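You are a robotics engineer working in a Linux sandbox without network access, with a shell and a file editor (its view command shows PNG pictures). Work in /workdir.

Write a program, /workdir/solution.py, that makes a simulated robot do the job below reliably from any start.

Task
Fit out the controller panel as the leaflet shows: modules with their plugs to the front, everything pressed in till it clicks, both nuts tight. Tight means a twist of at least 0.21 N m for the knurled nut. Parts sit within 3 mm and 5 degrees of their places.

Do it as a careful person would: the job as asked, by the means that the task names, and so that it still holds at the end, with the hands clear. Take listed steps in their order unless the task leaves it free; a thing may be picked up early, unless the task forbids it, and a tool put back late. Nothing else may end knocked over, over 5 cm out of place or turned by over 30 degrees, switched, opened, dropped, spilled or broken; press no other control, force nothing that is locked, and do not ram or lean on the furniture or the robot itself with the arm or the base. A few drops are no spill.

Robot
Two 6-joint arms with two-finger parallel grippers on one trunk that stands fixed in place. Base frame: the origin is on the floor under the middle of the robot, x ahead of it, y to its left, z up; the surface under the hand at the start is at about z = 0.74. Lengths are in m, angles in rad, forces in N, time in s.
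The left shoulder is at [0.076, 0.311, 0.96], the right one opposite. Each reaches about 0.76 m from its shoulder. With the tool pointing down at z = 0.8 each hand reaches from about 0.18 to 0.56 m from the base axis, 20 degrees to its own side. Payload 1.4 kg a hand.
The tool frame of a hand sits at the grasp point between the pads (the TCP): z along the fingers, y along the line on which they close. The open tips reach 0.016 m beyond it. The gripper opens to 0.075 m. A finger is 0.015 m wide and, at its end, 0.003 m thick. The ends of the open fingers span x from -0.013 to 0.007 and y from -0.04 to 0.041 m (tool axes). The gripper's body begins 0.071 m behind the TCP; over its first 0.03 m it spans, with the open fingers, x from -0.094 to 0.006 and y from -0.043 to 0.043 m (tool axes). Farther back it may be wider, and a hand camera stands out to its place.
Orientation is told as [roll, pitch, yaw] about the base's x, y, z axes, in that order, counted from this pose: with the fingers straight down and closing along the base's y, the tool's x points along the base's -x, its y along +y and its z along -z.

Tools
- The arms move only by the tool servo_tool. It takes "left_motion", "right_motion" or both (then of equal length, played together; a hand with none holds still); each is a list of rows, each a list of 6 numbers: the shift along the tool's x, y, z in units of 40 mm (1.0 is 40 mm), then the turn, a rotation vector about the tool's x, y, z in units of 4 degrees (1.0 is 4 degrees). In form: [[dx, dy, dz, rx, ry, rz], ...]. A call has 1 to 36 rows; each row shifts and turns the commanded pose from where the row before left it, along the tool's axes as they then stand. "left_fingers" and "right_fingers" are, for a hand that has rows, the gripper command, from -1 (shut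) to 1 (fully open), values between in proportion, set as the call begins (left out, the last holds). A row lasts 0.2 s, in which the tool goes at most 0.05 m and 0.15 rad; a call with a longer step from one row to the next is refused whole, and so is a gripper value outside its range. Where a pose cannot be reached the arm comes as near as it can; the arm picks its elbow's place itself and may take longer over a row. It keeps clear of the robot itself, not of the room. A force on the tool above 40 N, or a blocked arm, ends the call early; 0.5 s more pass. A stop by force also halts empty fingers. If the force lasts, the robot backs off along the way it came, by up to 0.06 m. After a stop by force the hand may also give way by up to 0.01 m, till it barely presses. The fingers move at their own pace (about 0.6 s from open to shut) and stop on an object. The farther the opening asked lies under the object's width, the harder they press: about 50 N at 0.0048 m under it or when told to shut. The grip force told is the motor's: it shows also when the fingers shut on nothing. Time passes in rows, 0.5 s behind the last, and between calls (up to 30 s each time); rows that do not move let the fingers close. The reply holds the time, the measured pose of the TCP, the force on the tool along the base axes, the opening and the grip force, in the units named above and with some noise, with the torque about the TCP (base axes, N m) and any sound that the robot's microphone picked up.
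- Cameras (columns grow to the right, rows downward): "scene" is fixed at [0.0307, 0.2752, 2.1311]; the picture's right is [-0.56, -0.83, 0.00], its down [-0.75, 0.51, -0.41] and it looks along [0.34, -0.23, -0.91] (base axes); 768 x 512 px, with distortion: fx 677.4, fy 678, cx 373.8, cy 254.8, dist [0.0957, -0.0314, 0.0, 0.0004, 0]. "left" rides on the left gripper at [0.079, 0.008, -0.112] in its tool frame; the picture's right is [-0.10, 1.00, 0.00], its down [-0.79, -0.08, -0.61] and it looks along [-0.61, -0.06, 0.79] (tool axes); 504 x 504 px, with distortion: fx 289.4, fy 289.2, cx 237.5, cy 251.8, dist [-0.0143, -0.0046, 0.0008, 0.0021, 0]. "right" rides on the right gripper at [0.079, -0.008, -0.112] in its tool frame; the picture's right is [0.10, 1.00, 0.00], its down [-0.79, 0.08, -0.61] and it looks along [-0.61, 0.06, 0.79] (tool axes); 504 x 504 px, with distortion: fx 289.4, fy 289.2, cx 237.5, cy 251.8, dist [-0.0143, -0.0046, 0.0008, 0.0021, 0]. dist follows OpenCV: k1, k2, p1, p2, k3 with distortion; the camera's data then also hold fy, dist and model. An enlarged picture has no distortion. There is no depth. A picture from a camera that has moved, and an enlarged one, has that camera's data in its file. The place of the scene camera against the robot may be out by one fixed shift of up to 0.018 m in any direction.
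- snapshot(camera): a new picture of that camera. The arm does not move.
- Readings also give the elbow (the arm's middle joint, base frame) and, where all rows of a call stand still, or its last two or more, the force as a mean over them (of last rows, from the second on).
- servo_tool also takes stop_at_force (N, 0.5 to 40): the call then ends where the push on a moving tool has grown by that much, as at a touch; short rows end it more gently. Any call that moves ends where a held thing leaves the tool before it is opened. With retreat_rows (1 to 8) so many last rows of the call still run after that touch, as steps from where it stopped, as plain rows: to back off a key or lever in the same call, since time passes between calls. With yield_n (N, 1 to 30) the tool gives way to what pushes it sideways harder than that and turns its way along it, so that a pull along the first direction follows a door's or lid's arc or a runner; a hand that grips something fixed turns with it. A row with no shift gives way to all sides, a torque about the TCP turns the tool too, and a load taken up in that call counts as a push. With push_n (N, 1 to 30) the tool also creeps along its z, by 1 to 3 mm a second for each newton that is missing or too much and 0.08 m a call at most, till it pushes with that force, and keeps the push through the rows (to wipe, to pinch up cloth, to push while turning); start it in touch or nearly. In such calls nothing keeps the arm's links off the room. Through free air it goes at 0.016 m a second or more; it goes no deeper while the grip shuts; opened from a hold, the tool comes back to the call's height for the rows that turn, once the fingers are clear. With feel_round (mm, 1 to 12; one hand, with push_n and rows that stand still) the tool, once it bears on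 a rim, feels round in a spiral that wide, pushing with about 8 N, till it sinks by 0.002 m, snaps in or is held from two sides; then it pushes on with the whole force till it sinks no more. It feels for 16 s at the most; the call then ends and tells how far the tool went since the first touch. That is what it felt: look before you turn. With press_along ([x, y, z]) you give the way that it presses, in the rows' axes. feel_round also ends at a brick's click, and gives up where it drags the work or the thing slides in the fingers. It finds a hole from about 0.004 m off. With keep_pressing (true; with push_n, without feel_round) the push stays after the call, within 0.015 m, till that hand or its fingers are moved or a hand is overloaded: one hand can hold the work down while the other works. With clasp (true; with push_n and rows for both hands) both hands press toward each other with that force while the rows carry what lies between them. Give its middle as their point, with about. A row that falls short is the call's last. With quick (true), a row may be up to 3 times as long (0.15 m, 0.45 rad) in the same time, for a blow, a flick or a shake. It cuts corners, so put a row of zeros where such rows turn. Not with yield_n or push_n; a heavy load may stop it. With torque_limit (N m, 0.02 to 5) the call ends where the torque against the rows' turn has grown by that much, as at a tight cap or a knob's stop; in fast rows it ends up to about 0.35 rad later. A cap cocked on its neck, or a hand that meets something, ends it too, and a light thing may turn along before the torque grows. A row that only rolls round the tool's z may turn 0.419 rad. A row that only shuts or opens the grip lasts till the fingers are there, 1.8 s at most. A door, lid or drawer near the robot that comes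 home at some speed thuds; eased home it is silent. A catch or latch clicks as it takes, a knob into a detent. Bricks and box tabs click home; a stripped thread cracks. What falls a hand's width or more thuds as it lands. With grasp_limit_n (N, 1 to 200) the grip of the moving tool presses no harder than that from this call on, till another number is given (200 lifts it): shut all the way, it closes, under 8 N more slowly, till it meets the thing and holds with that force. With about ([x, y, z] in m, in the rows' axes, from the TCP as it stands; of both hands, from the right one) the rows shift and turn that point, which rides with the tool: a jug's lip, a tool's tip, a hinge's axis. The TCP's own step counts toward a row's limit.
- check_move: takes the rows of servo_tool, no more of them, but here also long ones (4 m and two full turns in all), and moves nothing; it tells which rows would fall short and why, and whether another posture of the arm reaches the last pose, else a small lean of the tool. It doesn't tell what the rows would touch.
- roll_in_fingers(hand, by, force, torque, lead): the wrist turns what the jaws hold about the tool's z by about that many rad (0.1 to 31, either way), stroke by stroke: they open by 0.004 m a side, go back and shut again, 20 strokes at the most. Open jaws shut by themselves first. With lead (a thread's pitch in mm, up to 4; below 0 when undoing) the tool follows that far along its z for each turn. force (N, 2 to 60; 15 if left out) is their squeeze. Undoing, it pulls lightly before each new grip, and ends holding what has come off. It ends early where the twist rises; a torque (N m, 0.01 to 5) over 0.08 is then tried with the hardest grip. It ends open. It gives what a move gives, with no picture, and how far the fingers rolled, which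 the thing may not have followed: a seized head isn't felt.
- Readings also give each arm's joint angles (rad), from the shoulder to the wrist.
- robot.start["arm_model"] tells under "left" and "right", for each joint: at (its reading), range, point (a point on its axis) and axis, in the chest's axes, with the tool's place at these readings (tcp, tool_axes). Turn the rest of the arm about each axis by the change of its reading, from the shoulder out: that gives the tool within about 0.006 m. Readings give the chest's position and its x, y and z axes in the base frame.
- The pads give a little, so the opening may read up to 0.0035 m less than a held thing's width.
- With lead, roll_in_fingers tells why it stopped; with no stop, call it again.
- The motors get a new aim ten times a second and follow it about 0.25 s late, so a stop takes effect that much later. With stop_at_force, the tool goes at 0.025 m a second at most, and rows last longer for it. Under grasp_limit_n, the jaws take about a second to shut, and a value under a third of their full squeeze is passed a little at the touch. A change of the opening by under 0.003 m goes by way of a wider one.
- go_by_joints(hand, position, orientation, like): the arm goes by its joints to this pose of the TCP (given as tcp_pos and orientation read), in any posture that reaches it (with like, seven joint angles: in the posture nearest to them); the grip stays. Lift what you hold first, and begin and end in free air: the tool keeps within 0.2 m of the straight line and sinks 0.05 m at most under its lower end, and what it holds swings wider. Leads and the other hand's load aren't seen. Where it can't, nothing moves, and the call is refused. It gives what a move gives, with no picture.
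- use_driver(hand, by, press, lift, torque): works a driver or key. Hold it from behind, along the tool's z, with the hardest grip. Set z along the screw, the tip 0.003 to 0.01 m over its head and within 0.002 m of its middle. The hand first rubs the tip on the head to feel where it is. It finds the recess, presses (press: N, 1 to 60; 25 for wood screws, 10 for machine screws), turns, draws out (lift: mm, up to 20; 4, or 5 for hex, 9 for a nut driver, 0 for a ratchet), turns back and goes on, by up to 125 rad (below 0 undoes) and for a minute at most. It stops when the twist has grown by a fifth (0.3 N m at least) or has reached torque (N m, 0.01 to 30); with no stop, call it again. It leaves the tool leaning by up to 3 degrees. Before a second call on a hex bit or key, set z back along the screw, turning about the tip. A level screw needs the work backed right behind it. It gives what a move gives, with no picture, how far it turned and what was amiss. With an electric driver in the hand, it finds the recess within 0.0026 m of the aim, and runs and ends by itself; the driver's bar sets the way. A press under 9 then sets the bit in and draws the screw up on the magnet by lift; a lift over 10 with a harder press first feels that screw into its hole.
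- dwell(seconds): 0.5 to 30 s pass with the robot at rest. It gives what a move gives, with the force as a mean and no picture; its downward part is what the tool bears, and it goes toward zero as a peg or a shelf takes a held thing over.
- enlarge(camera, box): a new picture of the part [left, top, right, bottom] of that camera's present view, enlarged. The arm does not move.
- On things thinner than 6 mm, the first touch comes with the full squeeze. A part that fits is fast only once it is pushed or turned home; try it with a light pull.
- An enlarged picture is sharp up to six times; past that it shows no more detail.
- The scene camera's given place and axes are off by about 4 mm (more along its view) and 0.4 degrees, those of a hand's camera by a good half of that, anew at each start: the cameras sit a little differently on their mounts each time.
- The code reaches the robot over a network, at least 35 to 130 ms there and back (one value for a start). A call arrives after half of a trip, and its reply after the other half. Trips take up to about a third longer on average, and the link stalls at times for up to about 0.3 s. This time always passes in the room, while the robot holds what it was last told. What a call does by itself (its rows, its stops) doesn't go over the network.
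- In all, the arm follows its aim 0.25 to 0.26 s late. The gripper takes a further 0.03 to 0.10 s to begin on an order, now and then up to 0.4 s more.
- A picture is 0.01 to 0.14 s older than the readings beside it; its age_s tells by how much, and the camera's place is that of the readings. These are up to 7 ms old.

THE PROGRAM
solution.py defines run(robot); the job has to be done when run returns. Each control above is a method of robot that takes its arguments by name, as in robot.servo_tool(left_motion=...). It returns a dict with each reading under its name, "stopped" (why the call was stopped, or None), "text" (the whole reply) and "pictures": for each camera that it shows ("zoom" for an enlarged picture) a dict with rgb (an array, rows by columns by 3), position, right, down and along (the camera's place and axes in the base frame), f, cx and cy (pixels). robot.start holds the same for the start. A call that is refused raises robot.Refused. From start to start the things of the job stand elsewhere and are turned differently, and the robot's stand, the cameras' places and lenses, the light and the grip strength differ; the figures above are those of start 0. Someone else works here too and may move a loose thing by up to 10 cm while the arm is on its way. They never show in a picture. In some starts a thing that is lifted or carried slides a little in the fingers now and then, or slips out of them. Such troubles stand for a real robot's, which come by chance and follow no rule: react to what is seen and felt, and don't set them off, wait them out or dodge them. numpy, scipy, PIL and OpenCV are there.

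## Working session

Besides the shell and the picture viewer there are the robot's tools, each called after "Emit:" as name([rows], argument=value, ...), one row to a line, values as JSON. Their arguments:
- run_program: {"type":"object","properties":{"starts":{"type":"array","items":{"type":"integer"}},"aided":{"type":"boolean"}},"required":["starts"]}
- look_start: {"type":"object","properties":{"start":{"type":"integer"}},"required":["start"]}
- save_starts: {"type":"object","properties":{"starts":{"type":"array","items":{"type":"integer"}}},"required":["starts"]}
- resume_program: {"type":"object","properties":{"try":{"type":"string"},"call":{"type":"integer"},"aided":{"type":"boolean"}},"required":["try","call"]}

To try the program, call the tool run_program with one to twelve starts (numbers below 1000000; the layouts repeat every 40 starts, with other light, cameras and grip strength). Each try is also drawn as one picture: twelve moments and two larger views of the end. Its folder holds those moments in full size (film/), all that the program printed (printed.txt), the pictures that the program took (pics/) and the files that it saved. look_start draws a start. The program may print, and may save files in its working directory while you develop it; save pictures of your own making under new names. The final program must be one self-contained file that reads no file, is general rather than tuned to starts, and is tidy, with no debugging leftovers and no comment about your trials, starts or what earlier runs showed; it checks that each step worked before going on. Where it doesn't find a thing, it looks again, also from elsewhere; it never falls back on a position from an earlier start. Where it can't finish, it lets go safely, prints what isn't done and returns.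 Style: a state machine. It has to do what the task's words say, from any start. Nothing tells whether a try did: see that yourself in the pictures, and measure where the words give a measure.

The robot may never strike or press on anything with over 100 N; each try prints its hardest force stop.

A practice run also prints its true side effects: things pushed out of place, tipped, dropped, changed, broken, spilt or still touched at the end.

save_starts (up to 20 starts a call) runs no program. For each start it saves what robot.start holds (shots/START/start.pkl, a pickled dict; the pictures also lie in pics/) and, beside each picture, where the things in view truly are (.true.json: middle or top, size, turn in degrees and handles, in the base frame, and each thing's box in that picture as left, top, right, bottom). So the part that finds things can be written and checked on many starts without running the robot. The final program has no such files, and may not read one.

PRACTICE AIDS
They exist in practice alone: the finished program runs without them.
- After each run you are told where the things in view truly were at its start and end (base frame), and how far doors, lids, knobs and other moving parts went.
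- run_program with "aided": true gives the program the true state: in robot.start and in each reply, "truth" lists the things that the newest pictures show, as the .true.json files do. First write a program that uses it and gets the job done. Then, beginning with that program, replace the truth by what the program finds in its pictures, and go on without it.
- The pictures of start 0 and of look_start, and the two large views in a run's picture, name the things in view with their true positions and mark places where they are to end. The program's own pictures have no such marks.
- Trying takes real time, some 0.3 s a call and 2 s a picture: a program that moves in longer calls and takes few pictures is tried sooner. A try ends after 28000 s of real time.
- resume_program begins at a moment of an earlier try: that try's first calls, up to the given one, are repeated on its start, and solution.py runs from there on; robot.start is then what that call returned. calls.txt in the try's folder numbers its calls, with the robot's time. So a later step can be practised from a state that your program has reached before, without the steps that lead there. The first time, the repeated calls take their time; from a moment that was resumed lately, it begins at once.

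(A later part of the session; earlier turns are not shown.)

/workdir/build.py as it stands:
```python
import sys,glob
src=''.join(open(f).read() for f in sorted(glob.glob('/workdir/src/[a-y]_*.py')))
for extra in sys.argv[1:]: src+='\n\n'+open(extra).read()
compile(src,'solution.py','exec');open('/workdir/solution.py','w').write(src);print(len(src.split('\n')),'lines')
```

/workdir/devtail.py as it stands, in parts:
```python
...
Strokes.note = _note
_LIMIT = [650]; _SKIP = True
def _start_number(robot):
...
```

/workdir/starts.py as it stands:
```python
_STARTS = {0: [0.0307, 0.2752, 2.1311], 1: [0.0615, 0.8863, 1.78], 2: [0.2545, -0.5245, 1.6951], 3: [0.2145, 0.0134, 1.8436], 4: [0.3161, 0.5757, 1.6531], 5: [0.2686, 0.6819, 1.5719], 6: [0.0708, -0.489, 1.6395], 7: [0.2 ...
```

```bash
cd /workdir; cat src/f_find.py src/g_plan.py
```

```text
# ---------------------------------------------------------------- searching the table

WORK_AREA = np.array([[0.17, -0.62], [0.92, 0.62]])
MAT_HUE = 165.0
HUES = {"red": (1, 15), "orange": (26, 10), "yellow": (49, 14), "green": (128, 20), "teal": (186, 11),
        "blue": (221, 20), "mat": (MAT_HUE, 12)}
TINTS = ["dark", "pale", *HUES]


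def ramp(x, low, high):
    return np.clip((x - low) / (high - low), 0, 1)


def tints(rgb, mat_hue=MAT_HUE, mat_level=110.0):
    """How much each pixel looks like each tint, judged against the mat's hue and brightness."""
    hue, vivid, value = np.moveaxis(cv2.cvtColor(np.asarray(rgb, np.float32), cv2.COLOR_RGB2HSV), -1, 0)
    hue = hue - (mat_hue - MAT_HUE) * ramp(np.abs(hue - mat_hue), 60, 30)
    level = value / mat_level
    vivid = ramp(vivid, 0.3, 0.45) * ramp(level, 0.15, 0.3)
    maps = [(1 - vivid) * ramp(level, 0.95, 0.65), (1 - vivid) * ramp(level, 0.5, 0.75)]
    maps += [vivid / (1 + (wrapped(hue - middle, 360) / width) ** 6) for middle, width in HUES.values()]
    return np.array(maps, np.float32)


@functools.lru_cache(maxsize=None)
def tint_of(colour):
    return int(tints([[colour]]).argmax())


class Overview(Picture):
    """Pictures taken from one spot, redrawn as one view straight down on the work area."""

    def __init__(self, pictures, pixel=0.8 * MM):
        eye = pictures[0].eye
        columns, rows = ((WORK_AREA[1] - WORK_AREA[0]) / pixel).astype(int)[::-1]
        cy, cx = (WORK_AREA[1] - eye[:2]) / pixel
        super().__init__({"rgb": np.zeros((rows, columns, 3)), "position": eye, "right": (0, -1, 0), "down": (-1, 0, 0),
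                          "along": (0, 0, -1), "f": (eye[2] - TABLE_Z) / pixel, "cx": cx, "cy": cy})
        self.cell = 2 * pixel
        grid = np.mgrid[:rows, :columns].transpose(1, 2, 0)
        points = np.dstack([WORK_AREA[1] - grid * pixel, np.full((rows, columns), TABLE_Z)]).astype(np.float32)
        shown = np.zeros((rows, columns), bool)
        for picture in pictures:
            pixels = picture.project(points)
            inside = picture.inside(pixels, 1)
            colours = picture.sample(pixels[inside])
            both = shown[inside]
            self.rgb[inside] = colours * (self.rgb[inside][both].mean() / colours[both].mean() if both.any() else 1)
            shown |= inside
        small = cv2.resize(self.rgb, (columns // 2, rows // 2), interpolation=cv2.INTER_AREA)
        hue, vivid, value = np.moveaxis(cv2.cvtColor(small, cv2.COLOR_RGB2HSV), -1, 0)
        mat = (vivid > 0.4) & (np.abs(hue - MAT_HUE) < 22) & (value > 20)
        if not mat.any():
            mat = value > 0
        near = cv2.GaussianBlur(np.dstack([value * mat, mat]).astype(np.float32), (0, 0), 30)
        level = (near[..., 0] + 0.02 * np.median(value[mat])) / (near[..., 1] + 0.02)
        self.tints = tints(small, np.median(hue[mat]), level) * shown[:rows // 2 * 2:2, :columns // 2 * 2:2]

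    def lightness(self, shape, pose):
        """How bright the top of a shape's first solid is."""
        corners = apply(pose, shape.solids[0][2])
        top = corners[np.argsort(-corners[:, 2])[:4]]
        points = (top.mean(0) + np.linspace(0.3, 0.85, 4)[:, None, None] * (top - top.mean(0))).reshape(-1, 3)
        return np.median(self.sample(self.project(points)).mean(1))

    def cells(self, points):
        """Where the points lie in the maps of the tints."""
        return self.project(points) / 2 - 0.25

    def point_at(self, cell, height):
        ray = self.rays(2 * np.asarray(cell, float) + 0.5)[0]
        return self.eye + ray * (TABLE_Z + height - self.eye[2]) / ray[2]

    def draw(self, bodies, corner=(0, 0), size=None):
        """The tint that the shapes would show in each cell, or -1."""
        drawing = np.full(self.tints.shape[1:] if size is None else size[::-1], -1, np.int8)
        solids = [(apply(pose, solid[2]), paint) for shape, pose in bodies
                  for solid, paint in zip(shape.solids, shape.paints) if paint is not None]
        for points, paint in sorted(solids, key=lambda solid: solid[0][:, 2].max()):
            hull = cv2.convexHull(np.round((self.cells(points).clip(-2000, 2000) - corner) * 8).astype(np.int32))
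            cv2.fillConvexPoly(drawing, hull, tint_of(paint), cv2.LINE_8, 3)
        return drawing


def resting_poses(thing):
    """The ways in which a thing can lie on the table, as poses around the spot under its first solid."""
    attitudes = [((0, 0, 0), thing.kind.period if thing.loose else 2 * np.pi)]
    if thing.loose and thing.kind is BAR:
        attitudes += [((30 * DEG, 0, 0), 2 * np.pi)]
    elif thing.loose and thing.kind.foot:
        attitudes += [((np.pi / 2, 0, 0), 2 * np.pi), ((0, np.pi / 2, 0), 2 * np.pi)]
    step = min(20 * DEG, 14 * MM / np.linalg.norm(thing.shape.corners[:, :2], axis=1).max())
    poses = []
    for rotvec, period in attitudes:
        middle = turn(rotvec) @ thing.shape.solids[0][2].mean(0)
        lying = frame(-np.r_[middle[:2], (thing.shape.corners @ turn(rotvec).T)[:, 2].min()], turn(rotvec))
        poses += [yawed(yaw) @ lying for yaw in np.linspace(0, period, max(1, round(period / step)), endpoint=False)]
    return poses


def likely_poses(view, thing, known):
    """Blob by blob, the poses at which the thing would best explain the colours that no known thing explains."""
    shape = thing.shape
    explained = view.draw([(other.shape, other.pose) for other in known])
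    free = {tint: view.tints[tint] * (1 - cv2.dilate((explained == tint).astype(np.uint8), np.ones((3, 3))))
            for tint in dict.fromkeys(tint_of(paint) for paint in shape.paints if paint is not None)}
    if thing.loose and TINTS.index("pale") in free:
        pale = free[TINTS.index("pale")]
        sheets = cv2.morphologyEx(np.uint8(ndimage.binary_fill_holes(pale > 0.4)), cv2.MORPH_OPEN, np.ones((40, 40)))
        pale *= 1 - cv2.dilate(sheets, np.ones((7, 7)))
    _, width, length = np.sort(np.ptp(shape.solids[0][2], axis=0)) / view.cell
    main = next(iter(free.values()))
    blobs = cv2.GaussianBlur(main, (0, 0), 0.3 * width) - cv2.GaussianBlur(main, (0, 0), 0.8 * width)
    peaks = np.argwhere((blobs == ndimage.maximum_filter(blobs, int(width))) & (blobs > 0.06))
    leeway = int(0.5 * length - 0.25 * width) + 4
    border = int(2 * np.ptp(shape.corners, axis=0).max() / view.cell) + 2 * leeway
    free = {tint: np.pad(values, border) for tint, values in free.items()}
    for peak in sorted(peaks, key=lambda peak: -blobs[tuple(peak)])[:16]:
        found = []
        for resting in resting_poses(thing):
            height = apply(resting, shape.solids[0][2])[:, 2].mean()
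            spot = view.point_at(peak[::-1], height)
            pose = frame((*spot[:2], TABLE_Z)) @ resting
            cells = view.cells(apply(pose, shape.corners))
            corner, size = cells.min(0).astype(int) - 4, np.ptp(cells, axis=0).astype(int) + 10
            if size.max() + leeway > border:
                continue
            (left, top), (right, bottom) = corner - leeway + border, corner + size + leeway + border
            stamp = view.draw([(shape, pose)], corner, size)
            ring = cv2.dilate((stamp >= 0).astype(np.uint8), np.ones((7, 7))) > (stamp >= 0)
            score = sum(cv2.matchTemplate(values[top:bottom, left:right],
                                          np.float32((stamp == tint) / (stamp >= 0).sum() - 0.8 * ring / ring.sum()),
                                          cv2.TM_CCORR) for tint, values in free.items())
            _, fill, _, slide = cv2.minMaxLoc(score)
            found.append((fill, frame(view.point_at(peak[::-1] + slide - leeway, height) - spot) @ pose))
        yield [entry for entry in sorted(found, key=lambda entry: -entry[0])[:4] if entry[0] > 0.25]


def support(thing, pose, known):
    """How far a resting pose has to be lifted onto what lies under it, and the doubt about the pose then."""
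    if not thing.loose:
        return 0.0, doubt_of((8, 8, 0.3), (0.2, 0.2, 6))
    if thing.kind is BAR:
        return 5 * MM * (tilt_of(pose) < 0.1), doubt_of((10, 8, 5), (10, 3, 6), pose[:3, :3])
    middle = apply(pose, thing.shape.corners.mean(0))
    for other in known:
        top = other.shape.top_under(apply(inv(other.pose), middle))
        if not other.loose and top > 0:
            if other.name == f"{thing.kind.name} rack" and tilt_of(pose) < 0.1:
                return top - thing.kind.foot * MM, doubt_of((8, 8, 0.5), (0.7, 0.7, 8))
            return top, doubt_of((8, 8, 5), (12, 12, 12))
    return 0.0, doubt_of((8, 8, 0.5), (0.7, 0.7, 12))


def search(view, thing, known):
    """Looks for a thing all over a view; gives the best fit, with its score lowered where colours don't fit."""
    others = [(other.shape, other.pose, -0.5 * MM) for other in known]
    best = Fit(None)
    for poses in likely_poses(view, thing, known):
        for fill, pose in poses:
            height, doubt = support(thing, pose, known)
            ray = view.eye - pose[:3, 3]
            pose = frame(ray * height / ray[2]) @ pose
            fit = fit_pose([view], thing.shape, pose, doubt, others, (7, 4, 3))
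            fit.score *= min(1.0, 0.4 + fill) * (0.8 + 0.2 * fill)
            best = fit if fit.score > best.score else best
        if best.score > 0.8:
            break
    return best


# ---------------------------------------------------------------- planning a move

class Terrain:
    """The heights of the things on the table, each grown by a few margins."""

    MARGINS = (0, 2, 5, 12)

    def __init__(self, things):
        heights = np.zeros((np.ptp(WORK_AREA, axis=0) / MM).astype(int), np.uint8)
        solids = [apply(thing.pose, solid[2]) for thing in things if thing.pose is not None
                  for solid in thing.shape.solids]
        for points in sorted(solids, key=lambda points: points[:, 2].max()):
            hull = cv2.convexHull(np.round((points[:, :2] - WORK_AREA[0])[:, ::-1] / MM * 8).astype(np.int32))
            cv2.fillConvexPoly(heights, hull, round((points[:, 2].max() - TABLE_Z) / MM), cv2.LINE_8, 3)
        heights = cv2.erode(heights, np.ones((2, 2)))
        discs = [cv2.getStructuringElement(cv2.MORPH_ELLIPSE, (2 * m + 1, 2 * m + 1)) for m in self.MARGINS]
        self.heights = [cv2.dilate(heights, disc) for disc in discs]

    def crowding(self, poses, points):
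        """For each pose, into how many of the margins the points reach."""
        counts = [np.zeros(0, int)]
        last = np.array(self.heights[0].shape) - 1
        for first in range(0, len(poses), 300):
            some = poses[first:first + 300, :3]
            places = np.float32((some[..., :3] @ points.T + some[..., 3:] - np.r_[WORK_AREA[0], TABLE_Z][:, None]) / MM)
            pose, point = np.nonzero(places[:, 2] < self.heights[0].max() + 6)
            x, y, z = places[pose, :, point].T
            cells = (x + 1).astype(int).clip(0, last[0]), (y + 1).astype(int).clip(0, last[1])
            counts.append(sum(np.bincount(pose[z < heights[cells] + np.where(heights[cells] > 0, margin / 3, 0) - 0.3],
                                          minlength=len(some)) > 0
                              for margin, heights in zip(self.MARGINS, self.heights)))
        return np.concatenate(counts)


class Grips:
    """Ways to grip a part: the tool's poses in the part's frame before and after the fingers shut."""

    def __init__(self, rows):
        self.rows = rows
        self.entry, self.held = (np.reshape([row[i] for row in rows], (-1, 4, 4)) for i in (0, 1))
        self.span, self.width, self.cost = (np.array([row[i] for row in rows], float) for i in (2, 3, 4))

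    def only(self, indices):
        return Grips([self.rows[i] for i in indices])


@functools.lru_cache(maxsize=None)
def grips_of(kind, up, fine=True):
    """The grips on a part that lies with this axis upward; the coarse ones are enough for looking ahead."""
    body = kind.make(PAINT["grey"]).solids[0][2]
    level = np.roll(up, 1)
    rows = []
    for heading in np.arange(0, 360, 90 if kind is not NUT else 15 if fine else 360) * DEG:
        forward = turned_about(np.array(up), heading, level)
        box = frame(body.mean(0), np.c_[forward, np.cross(up, forward), up])
        length, width, height = np.ptp(apply(inv(box), body), axis=0) / MM
        depths = [depth for depth in kind.depths if depth < height + 6] or [height - 1]
        if width > 60:
            continue
        for lean in range(-60, 71, 5 if fine else 15):
            tool = leaning(0, lean * DEG)
            x, _, z = apply(tool, PAD).T
            for depth in depths if fine else depths[::2]:
                lift = height / 2 - depth - z.min()
                touching = np.abs(z + lift) < height / 2
                for ahead in np.array([0, -0.15, -0.3, 0.15] if fine and kind is not NUT else [0]) * length:
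                    forth = ahead - x[touching].mean()
                    area = (touching & (np.abs(x + forth) < length / 2)).sum() * 1.5 ** 2
                    cost = ((max(depths) - depth) / 6 + abs(ahead) / 10 + abs(lean - 20) / 40 + max(0, 140 - area) / 60)
                    for skew in kind.skews if fine else [0]:
                        span = min(width / np.cos(skew * DEG) + 1.7 * depth * abs(np.tan(skew * DEG)), 62)
                        entry, held = (box @ shift(ahead) @ yawed(angle) @ shift(forth - ahead, 0, lift) @ tool
                                       for angle in (skew * DEG, 0))
                        rows.append((entry, held, round(span), round(width), cost + abs(skew) / 12, (heading, lean)))
    return Grips(rows)


class Move:
    """One hand takes a part with a grip and brings it to a target, which is its seat or a stand on the table."""

    def __init__(self, hand, part, grip, target, final, cost):
        self.hand, self.part, self.target, self.final, self.cost = hand, part, target, final, cost
        self.entry, self.held, self.span, self.width = grip[:4]


def strain(hand, poses, openings, terrain):
    """How awkward each tool pose is; endless where it is out of reach or the gripper would hit something."""
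    openings = np.broadcast_to(openings, poses.shape[:-2])
    slack = np.minimum(hand.slack(poses), hand.slack(raised(poses, 40 * MM)) + 0.03)
    cost = np.where(slack > 0.05, 8 * np.maximum(0.25 - slack, 0), np.inf)
    for opening in np.unique(openings[np.isfinite(cost)]):
        shape = gripper_shape(round(opening))
        these = np.isfinite(cost) & (openings == opening)
        cost[these] += np.where((poses[these][:, 2, :3] @ shape.corners.T).min(1) + poses[these][:, 2, 3]
                                < TABLE_Z, np.inf, 0)
        these &= np.isfinite(cost)
        cost[these] += np.array([0, 0.2, 0.8, 2, np.inf])[terrain.crowding(poses[these], shape.skin)]
    return cost


def seats_of(part):
    """The poses in which the hand may leave a part at its place, with what each costs."""
    if part.kind is NUT:
        return np.array([part.goal @ shift(z=THREAD_START) @ yawed(yaw * DEG) for yaw in range(0, 360, 15)]), np.zeros(24)
    seats = [(np.eye(4), 0)]
    if part.kind is MODULE:
        seats += [(shift(z=6) @ frame(R=turn([roll * DEG, 0, 0])), 1.5) for roll in (-4.5, 4.5)]
    else:
        seats += [(shift(z=8), 0.3)] if part.kind is BAR else [(shift(z=2.5), 1.5)]
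        seats += [(seat @ yawed(np.pi), cost) for seat, cost in seats]
    return np.array([part.goal @ seat for seat, _ in seats]), np.array([cost for _, cost in seats])


def seating_cost(hand, part, held, widths, terrain):
    """For each seat and each grip, how awkward it is to leave the part there."""
    seats, costs = seats_of(part)
    return seats, strain(hand, seats[:, None] @ held, widths + 2, terrain) + costs[:, None]


def stands_for(part, terrain, any_way):
    """Poses on the free table near the robot in which a part can be put down."""
    turns = [(0, 0, 0)] if part.kind is not FUSE else []
    if any_way and part.kind.foot:
        turns += [(90, 0, 0), (-90, 0, 0), (0, 90, 0), (0, -90, 0)]
    stands = [frame((x, y, TABLE_Z - (part.shape.corners @ R.T)[:, 2].min()), turn(UP * yaw * DEG) @ R)
              for R in (turn(np.array(rotvec) * DEG) for rotvec in turns)
              for x in (0.36, 0.43) for y in np.linspace(-0.24, 0.24, 5)
              for yaw in range(0, 360, 30)]
    stands = np.reshape(stands, (-1, 4, 4))
    footprint = part.shape.skin[::4]
    return stands[terrain.crowding(stands + np.outer(np.r_[UP, 0], (0, 0, 0, 0.2 * MM)), footprint) == 0]


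class Planner:
    """Finds the next move that brings a part nearer to its seat, among the other things as they lie."""

    def __init__(self, hands, part, things):
        self.hands, self.part = hands, part
        self.terrain = Terrain([thing for thing in things if thing is not part])
        self.known_stands = {}

    def takes(self, hand, grips):
        return grips.cost + strain(hand, self.part.footing @ grips.entry, grips.span + 8, self.terrain)

    def to_seat(self):
        """The best move straight to the seat, if there is one."""
        moves = []
        for hand in self.hands:
            grips = grips_of(self.part.kind, upward_axis(self.part.pose))
            seats, _ = seats_of(self.part)
            grips = grips.only(np.flatnonzero((hand.slack(seats[:, None] @ grips.held) > 0.05).any(0)))
            taking = self.takes(hand, grips)
            grips, taking = grips.only(np.flatnonzero(np.isfinite(taking))), taking[np.isfinite(taking)]
            seats, seating = seating_cost(hand, self.part, grips.held, grips.width, self.terrain)
            moves += self.cheapest(hand, grips, seats, taking + seating, True)
        return min(moves, key=lambda move: move.cost, default=None)

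    def cheapest(self, hand, grips, targets, costs, final):
        if not np.isfinite(costs).any():
            return []
        target, grip = np.unravel_index(costs.argmin(), costs.shape)
        return [Move(hand, self.part, grips.rows[grip], targets[target], final, costs.min())]

    def stands(self, any_way):
        """The stands, and for each what the way on from there to the seat costs."""
        if any_way in self.known_stands:
            return self.known_stands[any_way]
        stands = stands_for(self.part, self.terrain, any_way)
        grips = Grips([row for up in {upward_axis(stand) for stand in stands}
                       for row in grips_of(self.part.kind, up, False).rows])
        onward = np.full(len(stands), np.inf)
        links = [(grips.cost + strain(hand, stands[:, None] @ grips.held, grips.span + 8, self.terrain),
                  seating_cost(hand, self.part, grips.held, grips.width, self.terrain)[1].min(0))
                 for hand in self.hands]
        for _ in range(3):
            for handling, seating in links:
                rest = np.minimum(seating, 5 + (handling + onward[:, None]).min(0, initial=np.inf))
                onward = np.minimum(onward, (handling + rest).min(1, initial=np.inf))
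        self.known_stands[any_way] = stands, onward
        return stands, onward

    def to_stand(self, any_way):
        """The best move to a stand from which the part can go on, if there is one."""
        stands, onward = self.stands(any_way)
        stands, onward = stands[np.isfinite(onward)], onward[np.isfinite(onward)]
        moves = []
        for hand in self.hands:
            grips = grips_of(self.part.kind, upward_axis(self.part.pose))
            taking = self.takes(hand, grips)
            best = {grips.rows[i][5]: i for i in np.argsort(-taking) if np.isfinite(taking[i])}
            grips, taking = grips.only(best.values()), taking[list(best.values())]
            leaving = strain(hand, stands[:, None] @ grips.held, grips.span + 8, self.terrain)
            moves += self.cheapest(hand, grips, stands, 4 + taking + leaving + 0.7 * onward[:, None], False)
        return min(moves, key=lambda move: move.cost, default=None)

    def next_move(self):
        return self.to_seat() or self.to_stand(False) or self.to_stand(True)

    def with_load(self, hand):
        """The best move for the part as it lies in the fingers, if there is one."""
        held, width = inv(hand.hold), round(hand.opening + 1)
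        grips = Grips([(held, held, width, width, 0.0)])
        moves = self.cheapest(hand, grips, *seating_cost(hand, self.part, grips.held, grips.width, self.terrain), True)
        for any_way, limit in ((False, np.inf), (True, np.inf), (True, 50)):
            if not moves:
                stands, onward = self.stands(any_way)
                leaving = strain(hand, stands[:, None] @ grips.held, width + 8, self.terrain)
                moves = self.cheapest(hand, grips, stands, leaving + np.minimum(onward, limit)[:, None], False)
        return moves[0] if moves else None
```

```bash
cd /workdir; cat > plan.py <<'E'
_M = list(range(10)); _R = list(range(10, 17)); _B = [17, 18, 19]
_PLAN = {0: _M, 1: _B, 10: _B, 12: _B, 17: _B, 18: _B, 6: _B, 7: _B, 19: _B}
_CRACK = {7, 12, 18}
E
sed -i 's/_LIMIT = \[650\]/_LIMIT = [800]/' devtail.py
python build.py starts.py plan.py devtail.py; cat fake.py | head -80
```

```text
2194 lines
"""A crude stand-in robot (no physics, start pictures only) to catch programming errors before a real try."""
import pickle,json,sys,os,numpy as np,copy
os.makedirs('/tmp/fake',exist_ok=True)
d=pickle.load(open('/workdir/shots/0/start.pkl','rb'));d['truth']=json.load(open('/workdir/shots/0/pics/000_scene.true.json'))['things']
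g={};exec(compile(open('/workdir/solution.py').read().replace("open('log.txt'","open('/tmp/fake/log.txt'"),'solution.py','exec'),g);os.chdir('/tmp/fake')
from scipy.spatial.transform import Rotation as Rot
class Robot:
    class Refused(Exception): pass
    def __init__(s):
        s.start=d;s.r={k:v for k,v in d.items()};s.A={h:g['Arm'](s,h) for h in ('left','right')};s.T={h:a.chain.pose(a.q) for h,a in s.A.items()}
    def reply(s,p={}):
        s.r['pictures']=p;s.r['text']='';return dict(s.r)
    def servo_tool(s,**k):
        for h,a in s.A.items():
            rows=k.get(h+'_motion',[]);assert len(rows)<=36
            for r in rows:
                r=np.array(r);assert np.linalg.norm(r[:3])*.04<=.05 and np.linalg.norm(r[3:])*4*np.pi/180<=.15
                s.T[h]=s.T[h]@g['frame'](r[:3]*.04,g['turn'](r[3:]*4*np.pi/180));s.r['t']+=.2
            a.q=a.chain.inverse(s.T[h])
            if rows and a.chain.slack(a.q)<-.1: print('unreachable',h,a.chain.slack(a.q))
            s.r[h+'_tcp_pos']=s.T[h][:3,3];s.r[h+'_orientation']=Rot.from_matrix(s.T[h][:3,:3]@g['TOOL_DOWN']).as_euler('xyz');s.r[h+'_joint angles']=np.insert(a.q,2,0)
            if h+'_fingers' in k: s.r[h+'_opening']=max(.0375*(k[h+'_fingers']+1),J[0].move.width*1e-3 if J[0].move else 0)
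        s.r['t']+=.6
        return s.reply()
    def snapshot(s,camera): return s.reply({camera:dict(d['pictures'][camera])})
    def enlarge(s,camera,box): return s.reply({'zoom':dict(d['pictures'][camera])})
g['SEEN']=-1
_f=g['_find']
def ff(pictures,shape,guess,doubt,pivot,others=(),**k):
    if len(sys.argv)>1:_f(pictures,shape,guess,doubt,pivot,others,**k)
    return g['Fit'](guess,1,100,doubt*.1)
g['_find']=ff
J=[];_ji=g['Job'].__init__
def ji(s,r): _ji(s,r);J.append(s)
g['Job'].__init__=ji
Robot.enlarge=lambda s,camera,box: s.reply({'zoom':dict(d['pictures'][camera])})
_p=g['Descent'].press
def pp(s,*a,**k): _p(s,*a,**k);s.hand.sounds.append('snap');s.hand.send(s.path[-1])
g['Descent'].press=pp
_r=g['Descent'].run
def rr(s,*a,**k): _r(s,*a,**k);s.hand.send(s.hand.solve(s.goal))
g['Descent'].run=rr
g['run'](Robot());print(os.popen('tail -3 /tmp/fake/log.txt').read())
```

```bash
cd /workdir; time python fake.py 2>&1 | tail -15; cp plan.py plan_keep.py; printf '_PLAN={0:[17,18,19]}\n_CRACK=set()\n' > plan_f.py; python build.py starts.py plan_f.py devtail.py; time python fake.py 2>&1 | tail -15; cut -c1-200 /tmp/fake/log.txt | tail -30
```

```text
The panel is fitted out.
[260 323s] == fitted red plug
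[260 323s] == choose red plug
[260 323s] == finish red plug

2193 lines
gave up on brass nut
dev time limit
[325 804s]    fit#175 panel 1.00/100 d [-0.  0.  0.  0.  0.  0.] prior [3.9 4.3 4.  0.8 0.8 0.7] post [1.2 1.4 1.3 0.3 0.2 0.2] 0.0s
[325 804s]    fit#176 brass nut 1.00/100 d [0. 0. 0. 0. 0. 0.] prior [0.7 0.7 2.5 1.  1.  1. ] post [0.2 0.2 0.8 0.3 0.3 0.3] 0.0s
[325 804s]     height 7.0 start err [-0. -0.  0.  0.  0. -0.]

[307 750s] == screw brass nut
[308 754s]     stroke  open 29.0 grip 0.0 head -97.6 tcp [-1.5  8.9 21. ] lag [-0.  -0.  -0.   0.1 -0.  -0. ] T [-3. -3.  2.] F [ 0.1 -0.3 -0.3]
[310 759s]    fit#165 panel 1.00/100 d [-0.  0.  0.  0.  0.  0.] prior [3.9 4.3 4.  0.8 0.8 0.7] post [1.2 1.4 1.3 0.3 0.2 0.2] 0.0s
[310 759s]    fit#166 brass nut 1.00/100 d [0. 0. 0. 0. 0. 0.] prior [0.7 0.7 2.5 1.  1.  1. ] post [0.2 0.2 0.8 0.3 0.3 0.3] 0.0s
[310 759s]     height 7.0 start err [-0. -0.  0.  0.  0.  0.]
[310 759s] == screw brass nut
[311 763s]     stroke  open 29.0 grip 0.0 head -97.6 tcp [-1.5  8.9 21. ] lag [-0.  -0.  -0.   0.1 -0.  -0. ] T [-3. -3.  2.] F [ 0.1 -0.3 -0.3]
[313 768s]    fit#167 panel 1.00/100 d [-0.  0.  0.  0.  0.  0.] prior [3.9 4.3 4.  0.8 0.8 0.7] post [1.2 1.4 1.3 0.3 0.2 0.2] 0.0s
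[313 768s]    fit#168 brass nut 1.00/100 d [0. 0. 0. 0. 0. 0.] prior [0.7 0.7 2.5 1.  1.  1. ] post [0.2 0.2 0.8 0.3 0.3 0.3] 0.0s
[313 768s]     height 7.0 start err [-0. -0.  0.  0.  0.  0.]
[313 768s] == screw brass nut
[314 772s]     stroke  open 29.0 grip 0.0 head -97.6 tcp [-1.5  8.9 21. ] lag [-0.  -0.  -0.   0.1 -0.  -0. ] T [-3. -3.  2.] F [ 0.1 -0.3 -0.3]
[316 777s]    fit#169 panel 1.00/100 d [-0.  0.  0.  0.  0.  0.] prior [3.9 4.3 4.  0.8 0.8 0.7] post [1.2 1.4 1.3 0.3 0.2 0.2] 0.0s
[316 777s]    fit#170 brass nut 1.00/100 d [0. 0. 0. 0. 0. 0.] prior [0.7 0.7 2.5 1.  1.  1. ] post [0.2 0.2 0.8 0.3 0.3 0.3] 0.0s
[316 777s]     height 7.0 start err [-0. -0.  0.  0.  0.  0.]
[316 777s] == screw brass nut
[317 781s]     stroke  open 29.0 grip 0.0 head -97.6 tcp [-1.5  8.9 21. ] lag [-0.  -0.  -0.   0.1 -0.  -0. ] T [-3. -3.  2.] F [ 0.1 -0.3 -0.3]
[319 786s]    fit#171 panel 1.00/100 d [-0.  0.  0.  0.  0.  0.] prior [3.9 4.3 4.  0.8 0.8 0.7] post [1.2 1.4 1.3 0.3 0.2 0.2] 0.0s
[319 786s]    fit#172 brass nut 1.00/100 d [0. 0. 0. 0. 0. 0.] prior [0.7 0.7 2.5 1.  1.  1. ] post [0.2 0.2 0.8 0.3 0.3 0.3] 0.0s
[319 786s]     height 7.0 start err [-0. -0.  0.  0.  0.  0.]
[319 786s] == screw brass nut
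[320 790s]     stroke  open 29.0 grip 0.0 head -97.6 tcp [-1.5  8.9 21. ] lag [-0.  -0.  -0.   0.1 -0.  -0. ] T [-3. -3.  2.] F [ 0.1 -0.3 -0.3]
[322 795s]    fit#173 panel 1.00/100 d [-0.  0.  0.  0.  0.  0.] prior [3.9 4.3 4.  0.8 0.8 0.7] post [1.2 1.4 1.3 0.3 0.2 0.2] 0.0s
[322 795s]    fit#174 brass nut 1.00/100 d [0. 0. 0. 0. 0. 0.] prior [0.7 0.7 2.5 1.  1.  1. ] post [0.2 0.2 0.8 0.3 0.3 0.3] 0.0s
[322 795s]     height 7.0 start err [-0. -0.  0.  0.  0.  0.]
[322 795s] == screw brass nut
[323 799s]     stroke  open 29.0 grip 0.0 head -97.6 tcp [-1.5  8.9 21. ] lag [-0.  -0.  -0.   0.1 -0.  -0. ] T [-3. -3.  2.] F [ 0.1 -0.3 -0.3]
[325 804s]    fit#175 panel 1.00/100 d [-0.  0.  0.  0.  0.  0.] prior [3.9 4.3 4.  0.8 0.8 0.7] post [1.2 1.4 1.3 0.3 0.2 0.2] 0.0s
[325 804s]    fit#176 brass nut 1.00/100 d [0. 0. 0. 0. 0. 0.] prior [0.7 0.7 2.5 1.  1.  1. ] post [0.2 0.2 0.8 0.3 0.3 0.3] 0.0s
[325 804s]     height 7.0 start err [-0. -0.  0.  0.  0. -0.]
real	0m21.981s
user	0m21.705s
sys	0m0.498s

real	0m33.266s
user	0m32.551s
sys	0m0.896s
```

```bash
cd /workdir; cp plan_keep.py plan.py; python build.py starts.py plan.py devtail.py
```

```text
2194 lines
```

Emit:
run_program(starts=[0,1,6,7,10,12,17,18])

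```text
start 0: the program ran to its end; ended at 824 s after 454 calls; force stops 0; side effects: wc safety is still touched; picture: runs/011_start0/film.png
truly, at the start (base frame, m): hold-down bar middle [0.667, -0.255, 0.754], turned -88.0 degrees; power module middle [0.552, 0.254, 0.772], turned -73.0 degrees; processor module middle [0.749, 0.301, 0.772], turned -110.0 degrees; safety module middle [0.672, 0.421, 0.772], turned -97.0 degrees; input module middle [0.653, 0.296, 0.772], turned -75.0 degrees; output module middle [0.612, 0.355, 0.772], turned -103.0 degrees; terminal plug middle [0.48, 0.363, 0.754], turned -90.0 degrees; terminal plug middle [0.48, 0.287, 0.754], turned -90.0 degrees; terminal plug middle [0.48, 0.401, 0.754], turned -90.0 degrees; terminal plug middle [0.48, 0.325, 0.754], turned -90.0 degrees; terminal plug middle [0.48, 0.249, 0.754], turned -90.0 degrees; plug-in relay middle [0.459, -0.154, 0.76], turned -67.0 degrees; plug-in relay middle [0.382, -0.127, 0.76], turned -108.0 degrees; plug-in relay middle [0.455, -0.246, 0.76], turned -84.0 degrees; plug-in relay middle [0.4, -0.228, 0.76], turned -112.0 degrees; blade fuse middle [0.565, -0.225, 0.759], turned -90.0 degrees
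truly, at the end (base frame, m): hold-down bar middle [0.667, -0.255, 0.754], turned -88.0 degrees; power module middle [0.617, 0.093, 0.779], turned -90.0 degrees; processor module middle [0.617, 0.062, 0.78], turned -90.0 degrees; safety module middle [0.192, 0.415, 0.778], turned 35.0 degrees; input module middle [0.653, 0.296, 0.772], turned -75.0 degrees; output module middle [0.612, 0.355, 0.772], turned -103.0 degrees; terminal plug middle [0.48, 0.363, 0.754], turned -90.0 degrees; terminal plug middle [0.48, 0.287, 0.754], turned -90.0 degrees; terminal plug middle [0.48, 0.401, 0.754], turned -90.0 degrees; terminal plug middle [0.48, 0.325, 0.754], turned -90.0 degrees; terminal plug middle [0.48, 0.249, 0.754], turned -90.0 degrees; plug-in relay middle [0.459, -0.154, 0.76], turned -67.0 degrees; plug-in relay middle [0.382, -0.127, 0.76], turned -108.0 degrees; plug-in relay middle [0.455, -0.246, 0.76], turned -84.0 degrees; plug-in relay middle [0.4, -0.228, 0.76], turned -112.0 degrees; blade fuse middle [0.565, -0.225, 0.759], turned -90.0 degrees
dev time limit

start 1: the program ran to its end; ended at 775 s after 343 calls; force stops 0; side effects: none; picture: runs/011_start1/film.png
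truly, at the start (base frame, m): hold-down bar middle [0.671, -0.246, 0.751], turned -128.0 degrees; power module middle [0.563, 0.234, 0.772], turned -113.0 degrees; processor module middle [0.645, 0.38, 0.772], turned -77.0 degrees; safety module middle [0.564, 0.386, 0.772], turned -81.0 degrees; input module middle [0.665, 0.291, 0.772], turned -71.0 degrees; output module middle [0.672, 0.228, 0.772], turned -113.0 degrees; terminal plug middle [0.48, 0.363, 0.754], turned -90.0 degrees; terminal plug middle [0.48, 0.401, 0.754], turned -90.0 degrees; terminal plug middle [0.48, 0.325, 0.754], turned -90.0 degrees; plug-in relay middle [0.458, -0.147, 0.76], turned -67.0 degrees; plug-in relay middle [0.361, -0.141, 0.76], turned -77.0 degrees; plug-in relay middle [0.43, -0.321, 0.76], turned -114.0 degrees; plug-in relay middle [0.508, -0.332, 0.76], turned -48.0 degrees; blade fuse middle [0.565, -0.225, 0.759], turned -90.0 degrees; blade fuse middle [0.565, -0.263, 0.759], turned -90.0 degrees; blade fuse middle [0.565, -0.187, 0.759], turned -90.0 degrees
truly, at the end (base frame, m): hold-down bar middle [0.526, 0.082, 0.798], turned -90.0 degrees; power module middle [0.563, 0.234, 0.772], turned -113.0 degrees; processor module middle [0.645, 0.38, 0.772], turned -77.0 degrees; safety module middle [0.564, 0.386, 0.772], turned -81.0 degrees; input module middle [0.665, 0.291, 0.772], turned -71.0 degrees; output module middle [0.672, 0.228, 0.772], turned -113.0 degrees; terminal plug middle [0.48, 0.363, 0.754], turned -90.0 degrees; terminal plug middle [0.48, 0.287, 0.754], turned -90.0 degrees; terminal plug middle [0.48, 0.401, 0.754], turned -90.0 degrees; terminal plug middle [0.48, 0.325, 0.754], turned -90.0 degrees; terminal plug middle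 [0.48, 0.249, 0.754], turned -90.0 degrees; plug-in relay middle [0.458, -0.147, 0.76], turned -67.0 degrees; plug-in relay middle [0.361, -0.141, 0.76], turned -77.0 degrees; plug-in relay middle [0.43, -0.321, 0.76], turned -114.0 degrees; plug-in relay middle [0.508, -0.332, 0.76], turned -48.0 degrees; blade fuse middle [0.565, -0.225, 0.759], turned -90.0 degrees
The panel is fitted out.

start 6: the program ran to its end; ended at 701 s after 290 calls; force stops 0; side effects: none; picture: runs/011_start6/film.png
truly, at the start (base frame, m): hold-down bar middle [0.643, -0.232, 0.754], turned -91.0 degrees; power module middle [0.559, 0.252, 0.772], turned -83.0 degrees; processor module middle [0.68, 0.372, 0.772], turned -87.0 degrees; safety module middle [0.574, 0.392, 0.772], turned -82.0 degrees; input module middle [0.687, 0.291, 0.772], turned -82.0 degrees; output module middle [0.586, 0.326, 0.772], turned -79.0 degrees; terminal plug middle [0.48, 0.363, 0.754], turned -90.0 degrees; terminal plug middle [0.48, 0.287, 0.754], turned -90.0 degrees; terminal plug middle [0.48, 0.401, 0.754], turned -90.0 degrees; terminal plug middle [0.48, 0.325, 0.754], turned -90.0 degrees; terminal plug middle [0.48, 0.249, 0.754], turned -90.0 degrees; plug-in relay middle [0.367, -0.109, 0.76], turned -88.0 degrees; plug-in relay middle [0.517, -0.166, 0.76], turned -79.0 degrees; plug-in relay middle [0.479, -0.241, 0.76], turned -89.0 degrees; plug-in relay middle [0.473, -0.347, 0.76], turned -92.0 degrees; blade fuse middle [0.565, -0.225, 0.759], turned -90.0 degrees
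truly, at the end (base frame, m): hold-down bar middle [0.526, 0.08, 0.798], turned -90.0 degrees; power module middle [0.559, 0.252, 0.772], turned -83.0 degrees; processor module middle [0.68, 0.372, 0.772], turned -87.0 degrees; safety module middle [0.574, 0.392, 0.772], turned -82.0 degrees; input module middle [0.687, 0.291, 0.772], turned -82.0 degrees; output module middle [0.586, 0.326, 0.772], turned -79.0 degrees; terminal plug middle [0.48, 0.363, 0.754], turned -90.0 degrees; terminal plug middle [0.48, 0.287, 0.754], turned -90.0 degrees; terminal plug middle [0.48, 0.401, 0.754], turned -90.0 degrees; terminal plug middle [0.48, 0.325, 0.754], turned -90.0 degrees; terminal plug middle [0.48, 0.249, 0.754], turned -90.0 degrees; plug-in relay middle [0.367, -0.109, 0.76], turned -88.0 degrees; plug-in relay middle [0.517, -0.166, 0.76], turned -79.0 degrees; plug-in relay middle [0.479, -0.241, 0.76], turned -89.0 degrees; plug-in relay middle [0.473, -0.347, 0.76], turned -92.0 degrees; blade fuse middle [0.565, -0.225, 0.759], turned -90.0 degrees
The panel is fitted out.

start 7: the program ran to its end; ended at 811 s after 379 calls; force stops 0; side effects: none; picture: runs/011_start7/film.png
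truly, at the start (base frame, m): hold-down bar middle [0.673, -0.257, 0.754], turned -88.0 degrees; power module middle [0.582, 0.238, 0.772], turned -63.0 degrees; processor module middle [0.758, 0.283, 0.772], turned -84.0 degrees; safety module middle [0.623, 0.405, 0.772], turned -83.0 degrees; input module middle [0.746, 0.211, 0.772], turned -113.0 degrees; output module middle [0.567, 0.315, 0.772], turned -127.0 degrees; terminal plug middle [0.48, 0.363, 0.754], turned -90.0 degrees; terminal plug middle [0.48, 0.287, 0.754], turned -90.0 degrees; terminal plug middle [0.48, 0.401, 0.754], turned -90.0 degrees; terminal plug middle [0.48, 0.325, 0.754], turned -90.0 degrees; terminal plug middle [0.48, 0.249, 0.754], turned -90.0 degrees; plug-in relay middle [0.445, -0.084, 0.76], turned -104.0 degrees; plug-in relay middle [0.485, -0.171, 0.76], turned -117.0 degrees; plug-in relay middle [0.465, -0.25, 0.76], turned -111.0 degrees; plug-in relay middle [0.382, -0.241, 0.76], turned -100.0 degrees; blade fuse middle [0.565, -0.225, 0.759], turned -90.0 degrees
truly, at the end (base frame, m): hold-down bar middle [0.526, 0.081, 0.798], turned -90.0 degrees; power module middle [0.582, 0.238, 0.772], turned -63.0 degrees; processor module middle [0.758, 0.283, 0.772], turned -84.0 degrees; safety module middle [0.623, 0.405, 0.772], turned -83.0 degrees; input module middle [0.746, 0.211, 0.772], turned -113.0 degrees; output module middle [0.567, 0.315, 0.772], turned -127.0 degrees; terminal plug middle [0.48, 0.363, 0.754], turned -90.0 degrees; terminal plug middle [0.48, 0.287, 0.754], turned -90.0 degrees; terminal plug middle [0.48, 0.401, 0.754], turned -90.0 degrees; terminal plug middle [0.48, 0.325, 0.754], turned -90.0 degrees; terminal plug middle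 [0.48, 0.249, 0.754], turned -90.0 degrees; plug-in relay middle [0.445, -0.084, 0.76], turned -104.0 degrees; plug-in relay middle [0.485, -0.171, 0.76], turned -117.0 degrees; plug-in relay middle [0.465, -0.25, 0.76], turned -111.0 degrees; plug-in relay middle [0.382, -0.241, 0.76], turned -100.0 degrees; blade fuse middle [0.565, -0.225, 0.759], turned -90.0 degrees
dev time limit

start 10: the program ran to its end; ended at 846 s after 413 calls; force stops 1, the hardest at 40 N; side effects: none; picture: runs/011_start10/film.png
truly, at the start (base frame, m): hold-down bar middle [0.697, -0.254, 0.749], turned -83.0 degrees; power module middle [0.55, 0.241, 0.772], turned -108.0 degrees; processor module middle [0.69, 0.374, 0.772], turned -77.0 degrees; safety module middle [0.564, 0.387, 0.772], turned -82.0 degrees; input module middle [0.69, 0.257, 0.772], turned -69.0 degrees; output module middle [0.539, 0.323, 0.772], turned -111.0 degrees; terminal plug middle [0.48, 0.363, 0.754], turned -90.0 degrees; terminal plug middle [0.48, 0.287, 0.754], turned -90.0 degrees; terminal plug middle [0.48, 0.401, 0.754], turned -90.0 degrees; terminal plug middle [0.48, 0.325, 0.754], turned -90.0 degrees; terminal plug middle [0.48, 0.249, 0.754], turned -90.0 degrees; plug-in relay middle [0.427, -0.157, 0.76], turned -90.0 degrees; plug-in relay middle [0.387, -0.112, 0.76], turned -77.0 degrees; plug-in relay middle [0.413, -0.295, 0.76], turned -79.0 degrees; plug-in relay middle [0.46, -0.331, 0.76], turned -96.0 degrees; blade fuse middle [0.565, -0.225, 0.759], turned -90.0 degrees
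truly, at the end (base frame, m): hold-down bar middle [0.526, 0.08, 0.798], turned -90.0 degrees; power module middle [0.55, 0.241, 0.772], turned -108.0 degrees; processor module middle [0.69, 0.374, 0.772], turned -77.0 degrees; safety module middle [0.564, 0.387, 0.772], turned -82.0 degrees; input module middle [0.69, 0.257, 0.772], turned -69.0 degrees; output module middle [0.539, 0.323, 0.772], turned -111.0 degrees; terminal plug middle [0.48, 0.363, 0.754], turned -90.0 degrees; terminal plug middle [0.48, 0.287, 0.754], turned -90.0 degrees; terminal plug middle [0.48, 0.401, 0.754], turned -90.0 degrees; terminal plug middle [0.48, 0.325, 0.754], turned -90.0 degrees; terminal plug middle [0.48, 0.249, 0.754], turned -90.0 degrees; plug-in relay middle [0.427, -0.157, 0.76], turned -90.0 degrees; plug-in relay middle [0.387, -0.112, 0.76], turned -77.0 degrees; plug-in relay middle [0.413, -0.295, 0.76], turned -79.0 degrees; plug-in relay middle [0.46, -0.331, 0.76], turned -96.0 degrees; blade fuse middle [0.565, -0.225, 0.759], turned -90.0 degrees
pick: the part slipped out of the fingers
dev time limit

start 12: the program ran to its end; ended at 803 s after 372 calls; force stops 0; side effects: none; picture: runs/011_start12/film.png
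truly, at the start (base frame, m): hold-down bar middle [0.67, -0.152, 0.751], turned -111.0 degrees; power module middle [0.547, 0.236, 0.772], turned -107.0 degrees; processor module middle [0.731, 0.318, 0.772], turned -107.0 degrees; safety module middle [0.637, 0.38, 0.772], turned -94.0 degrees; input module middle [0.703, 0.252, 0.772], turned -84.0 degrees; output module middle [0.626, 0.22, 0.772], turned -92.0 degrees; terminal plug middle [0.48, 0.363, 0.754], turned -90.0 degrees; terminal plug middle [0.48, 0.287, 0.754], turned -90.0 degrees; terminal plug middle [0.48, 0.401, 0.754], turned -90.0 degrees; terminal plug middle [0.48, 0.325, 0.754], turned -90.0 degrees; terminal plug middle [0.48, 0.249, 0.754], turned -90.0 degrees; plug-in relay middle [0.437, -0.136, 0.76], turned -130.0 degrees; plug-in relay middle [0.499, -0.224, 0.76], turned -79.0 degrees; plug-in relay middle [0.373, -0.238, 0.76], turned -102.0 degrees; plug-in relay middle [0.492, -0.361, 0.76], turned -83.0 degrees; blade fuse middle [0.565, -0.225, 0.759], turned -90.0 degrees
truly, at the end (base frame, m): hold-down bar middle [0.527, 0.08, 0.798], turned -90.0 degrees; power module middle [0.547, 0.236, 0.772], turned -107.0 degrees; processor module middle [0.731, 0.318, 0.772], turned -107.0 degrees; safety module middle [0.637, 0.38, 0.772], turned -94.0 degrees; input module middle [0.703, 0.252, 0.772], turned -84.0 degrees; output module middle [0.626, 0.22, 0.772], turned -92.0 degrees; terminal plug middle [0.48, 0.363, 0.754], turned -90.0 degrees; terminal plug middle [0.48, 0.287, 0.754], turned -90.0 degrees; terminal plug middle [0.48, 0.401, 0.754], turned -90.0 degrees; terminal plug middle [0.48, 0.325, 0.754], turned -90.0 degrees; terminal plug middle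 [0.48, 0.249, 0.754], turned -90.0 degrees; plug-in relay middle [0.437, -0.136, 0.76], turned -130.0 degrees; plug-in relay middle [0.499, -0.224, 0.76], turned -79.0 degrees; plug-in relay middle [0.373, -0.238, 0.76], turned -102.0 degrees; plug-in relay middle [0.492, -0.361, 0.76], turned -83.0 degrees; blade fuse middle [0.565, -0.225, 0.759], turned -90.0 degrees
The panel is fitted out.
dev time limit

start 17: the program ran to its end; ended at 589 s after 253 calls; force stops 0; side effects: none; picture: runs/011_start17/film.png
truly, at the start (base frame, m): hold-down bar middle [0.692, -0.277, 0.749], turned -101.0 degrees; power module middle [0.574, 0.262, 0.772], turned -84.0 degrees; processor module middle [0.658, 0.337, 0.772], turned -91.0 degrees; safety module middle [0.668, 0.404, 0.772], turned -114.0 degrees; input module middle [0.654, 0.287, 0.772], turned -97.0 degrees; output module middle [0.546, 0.331, 0.772], turned -79.0 degrees; terminal plug middle [0.48, 0.363, 0.754], turned -90.0 degrees; terminal plug middle [0.48, 0.287, 0.754], turned -90.0 degrees; terminal plug middle [0.48, 0.401, 0.754], turned -90.0 degrees; terminal plug middle [0.48, 0.325, 0.754], turned -90.0 degrees; terminal plug middle [0.48, 0.249, 0.754], turned -90.0 degrees; plug-in relay middle [0.426, -0.102, 0.76], turned -68.0 degrees; plug-in relay middle [0.481, -0.234, 0.76], turned -66.0 degrees; plug-in relay middle [0.449, -0.172, 0.76], turned -53.0 degrees; plug-in relay middle [0.353, -0.233, 0.76], turned -49.0 degrees; blade fuse middle [0.565, -0.225, 0.759], turned -90.0 degrees
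truly, at the end (base frame, m): hold-down bar middle [0.528, 0.081, 0.798], turned -90.0 degrees; power module middle [0.574, 0.262, 0.772], turned -84.0 degrees; processor module middle [0.658, 0.337, 0.772], turned -91.0 degrees; safety module middle [0.668, 0.404, 0.772], turned -114.0 degrees; input module middle [0.654, 0.287, 0.772], turned -97.0 degrees; output module middle [0.546, 0.331, 0.772], turned -79.0 degrees; terminal plug middle [0.48, 0.363, 0.754], turned -90.0 degrees; terminal plug middle [0.48, 0.287, 0.754], turned -90.0 degrees; terminal plug middle [0.48, 0.401, 0.754], turned -90.0 degrees; terminal plug middle [0.48, 0.325, 0.754], turned -90.0 degrees; terminal plug middle [0.48, 0.249, 0.754], turned -90.0 degrees; plug-in relay middle [0.426, -0.102, 0.76], turned -68.0 degrees; plug-in relay middle [0.481, -0.234, 0.76], turned -66.0 degrees; plug-in relay middle [0.449, -0.172, 0.76], turned -53.0 degrees; plug-in relay middle [0.353, -0.233, 0.76], turned -49.0 degrees; blade fuse middle [0.565, -0.225, 0.759], turned -90.0 degrees
The panel is fitted out.

start 18: the program ran to its end; ended at 760 s after 359 calls; force stops 0; side effects: none; picture: runs/011_start18/film.png
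truly, at the start (base frame, m): hold-down bar middle [0.712, -0.25, 0.744], turned -99.0 degrees; power module middle [0.556, 0.237, 0.772], turned -98.0 degrees; processor module middle [0.669, 0.319, 0.772], turned -90.0 degrees; safety module middle [0.573, 0.404, 0.772], turned -116.0 degrees; input module middle [0.638, 0.242, 0.772], turned -95.0 degrees; output module middle [0.589, 0.345, 0.772], turned -88.0 degrees; terminal plug middle [0.48, 0.363, 0.754], turned -90.0 degrees; terminal plug middle [0.48, 0.287, 0.754], turned -90.0 degrees; terminal plug middle [0.48, 0.401, 0.754], turned -90.0 degrees; terminal plug middle [0.48, 0.325, 0.754], turned -90.0 degrees; terminal plug middle [0.48, 0.249, 0.754], turned -90.0 degrees; plug-in relay middle [0.446, -0.067, 0.76], turned -87.0 degrees; plug-in relay middle [0.476, -0.165, 0.76], turned -60.0 degrees; plug-in relay middle [0.415, -0.234, 0.76], turned -80.0 degrees; plug-in relay middle [0.5, -0.334, 0.76], turned -98.0 degrees; blade fuse middle [0.565, -0.225, 0.759], turned -90.0 degrees
truly, at the end (base frame, m): hold-down bar middle [0.526, 0.081, 0.798], turned -90.0 degrees; power module middle [0.556, 0.237, 0.772], turned -98.0 degrees; processor module middle [0.669, 0.319, 0.772], turned -90.0 degrees; safety module middle [0.573, 0.404, 0.772], turned -116.0 degrees; input module middle [0.638, 0.242, 0.772], turned -95.0 degrees; output module middle [0.589, 0.345, 0.772], turned -88.0 degrees; terminal plug middle [0.48, 0.363, 0.754], turned -90.0 degrees; terminal plug middle [0.48, 0.287, 0.754], turned -90.0 degrees; terminal plug middle [0.48, 0.401, 0.754], turned -90.0 degrees; terminal plug middle [0.48, 0.325, 0.754], turned -90.0 degrees; terminal plug middle [0.48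, 0.249, 0.754], turned -90.0 degrees; plug-in relay middle [0.446, -0.067, 0.76], turned -87.0 degrees; plug-in relay middle [0.476, -0.165, 0.76], turned -60.0 degrees; plug-in relay middle [0.415, -0.234, 0.76], turned -80.0 degrees; plug-in relay middle [0.5, -0.334, 0.76], turned -98.0 degrees; blade fuse middle [0.565, -0.225, 0.759], turned -90.0 degrees
The panel is fitted out.
```

```bash
cd /workdir; cat lg.sh; for s in 1 6 7 10 12 17 18; do echo "--- $s"; grep -E "^\[[0-9]+ [0-9]+s\] (==|!!)" runs/011_start$s/log.txt | awk '{printf "%s:%s ", $2, $4} END {print ""}' | sed 's/s\]:/:/g' | tr ' ' '\n' | awk -F: '{if ($2!=p) {if (p!="") printf "%s%s ", p, (n>1?"x"n:""); if ($2=="choose") printf "[%s] ",$1; p=$2; n=1} else n++} END {print p}'; done
```

```text
#!/bin/bash
# lg.sh RUN [from] [to] : log without fits
grep -v "fit#\|   search" runs/$1/log.txt | sed -n "${2:-1},${3:-9999}p" | cut -c1-${4:-190} | sed 's/  */ /g'
--- 1
survey calibrate tour [43] choose plan approach pick carry hover land push let_go check fitted [68] choose plan approach pick carry hover land push adjust land push adjust land push adjust land push adjust land push adjust land push adjust land push adjust land push adjust land push adjust back_off hover land adjust land push adjust land push adjust land push adjust land push adjust land push adjust land push adjust land push adjust land push adjust back_off hover land push let_go reach_nut screwx17 tighten fitted [500] choose plan approach pick carry hover land adjust land push let_go reach_nut screwx18 tighten fitted [770] choose finish 
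--- 6
survey calibrate tour [46] choose plan approach pick carry hover land adjust land push let_go check fitted [76] choose plan approach pick carry hover land push adjust land push adjust land push adjust land push adjust land push adjust land push adjust land push adjust land push adjust land push adjust back_off hover land adjust land push let_go reach_nut screwx16 tighten fitted [427] choose plan approach pick carry hover land adjust land push let_go reach_nut screwx19 tighten fitted [696] choose finish 
--- 7
survey calibrate tour [43] choose plan approach pick carry hover land adjust land push adjust land push adjust land push adjust land push adjust land push adjust land push adjust land push adjust land push adjust back_off hover land push let_go check fitted [160] choose plan approach pick carry hover land back_off hover land push adjust land adjust land push adjust land back_off hover land back_off hover land push let_go reach_nut screwx16 tighten fitted [520] choose plan approach look_around [534] choose plan approach pick carry hover land push adjust land push let_go reach_nut screwx21 
--- 10
survey calibrate tour [41] choose plan approach pick look_around [58] choose plan approach pick recover find tour [80] choose plan approach pick carry hover land push let_go check fitted [113] choose plan approach pick carry hover land push adjust land push let_go reach_nut screwx21 tighten fitted [441] choose plan approach pick carry hover land push let_go reach_nut look_around find tour [554] choose find tour [626] choose find tour [699] choose find tour [772] choose find tour 
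--- 12
survey calibrate tour [57] choose plan approach pick look_around [79] choose plan approach pick carry hover land push let_go check fitted [109] choose plan approach pick carry hover land push adjust land push let_go reach_nut screwx17 tighten fitted [465] choose plan approach pick carry hover land push let_go reach_nut screwx19 tighten fitted [797] choose finish 
--- 17
survey calibrate tour [43] choose plan approach pick look_around [61] choose plan approach pick carry hover land adjust land push let_go check fitted [95] choose plan approach pick carry hover land push let_go reach_nut screwx12 tighten fitted [319] choose plan approach pick carry hover land adjust land push let_go reach_nut screwx21 tighten fitted [584] choose finish 
--- 18
survey calibrate tour [49] choose plan approach plan approach pick look_around [67] choose plan approach pick carry hover land adjust land push let_go check fitted [99] choose plan approach pick carry hover land push let_go reach_nut screwx16 tighten fitted [413] choose plan approach pick carry hover land push adjust land push adjust land push let_go reach_nut screwx21 tighten fitted [755] choose finish 
```

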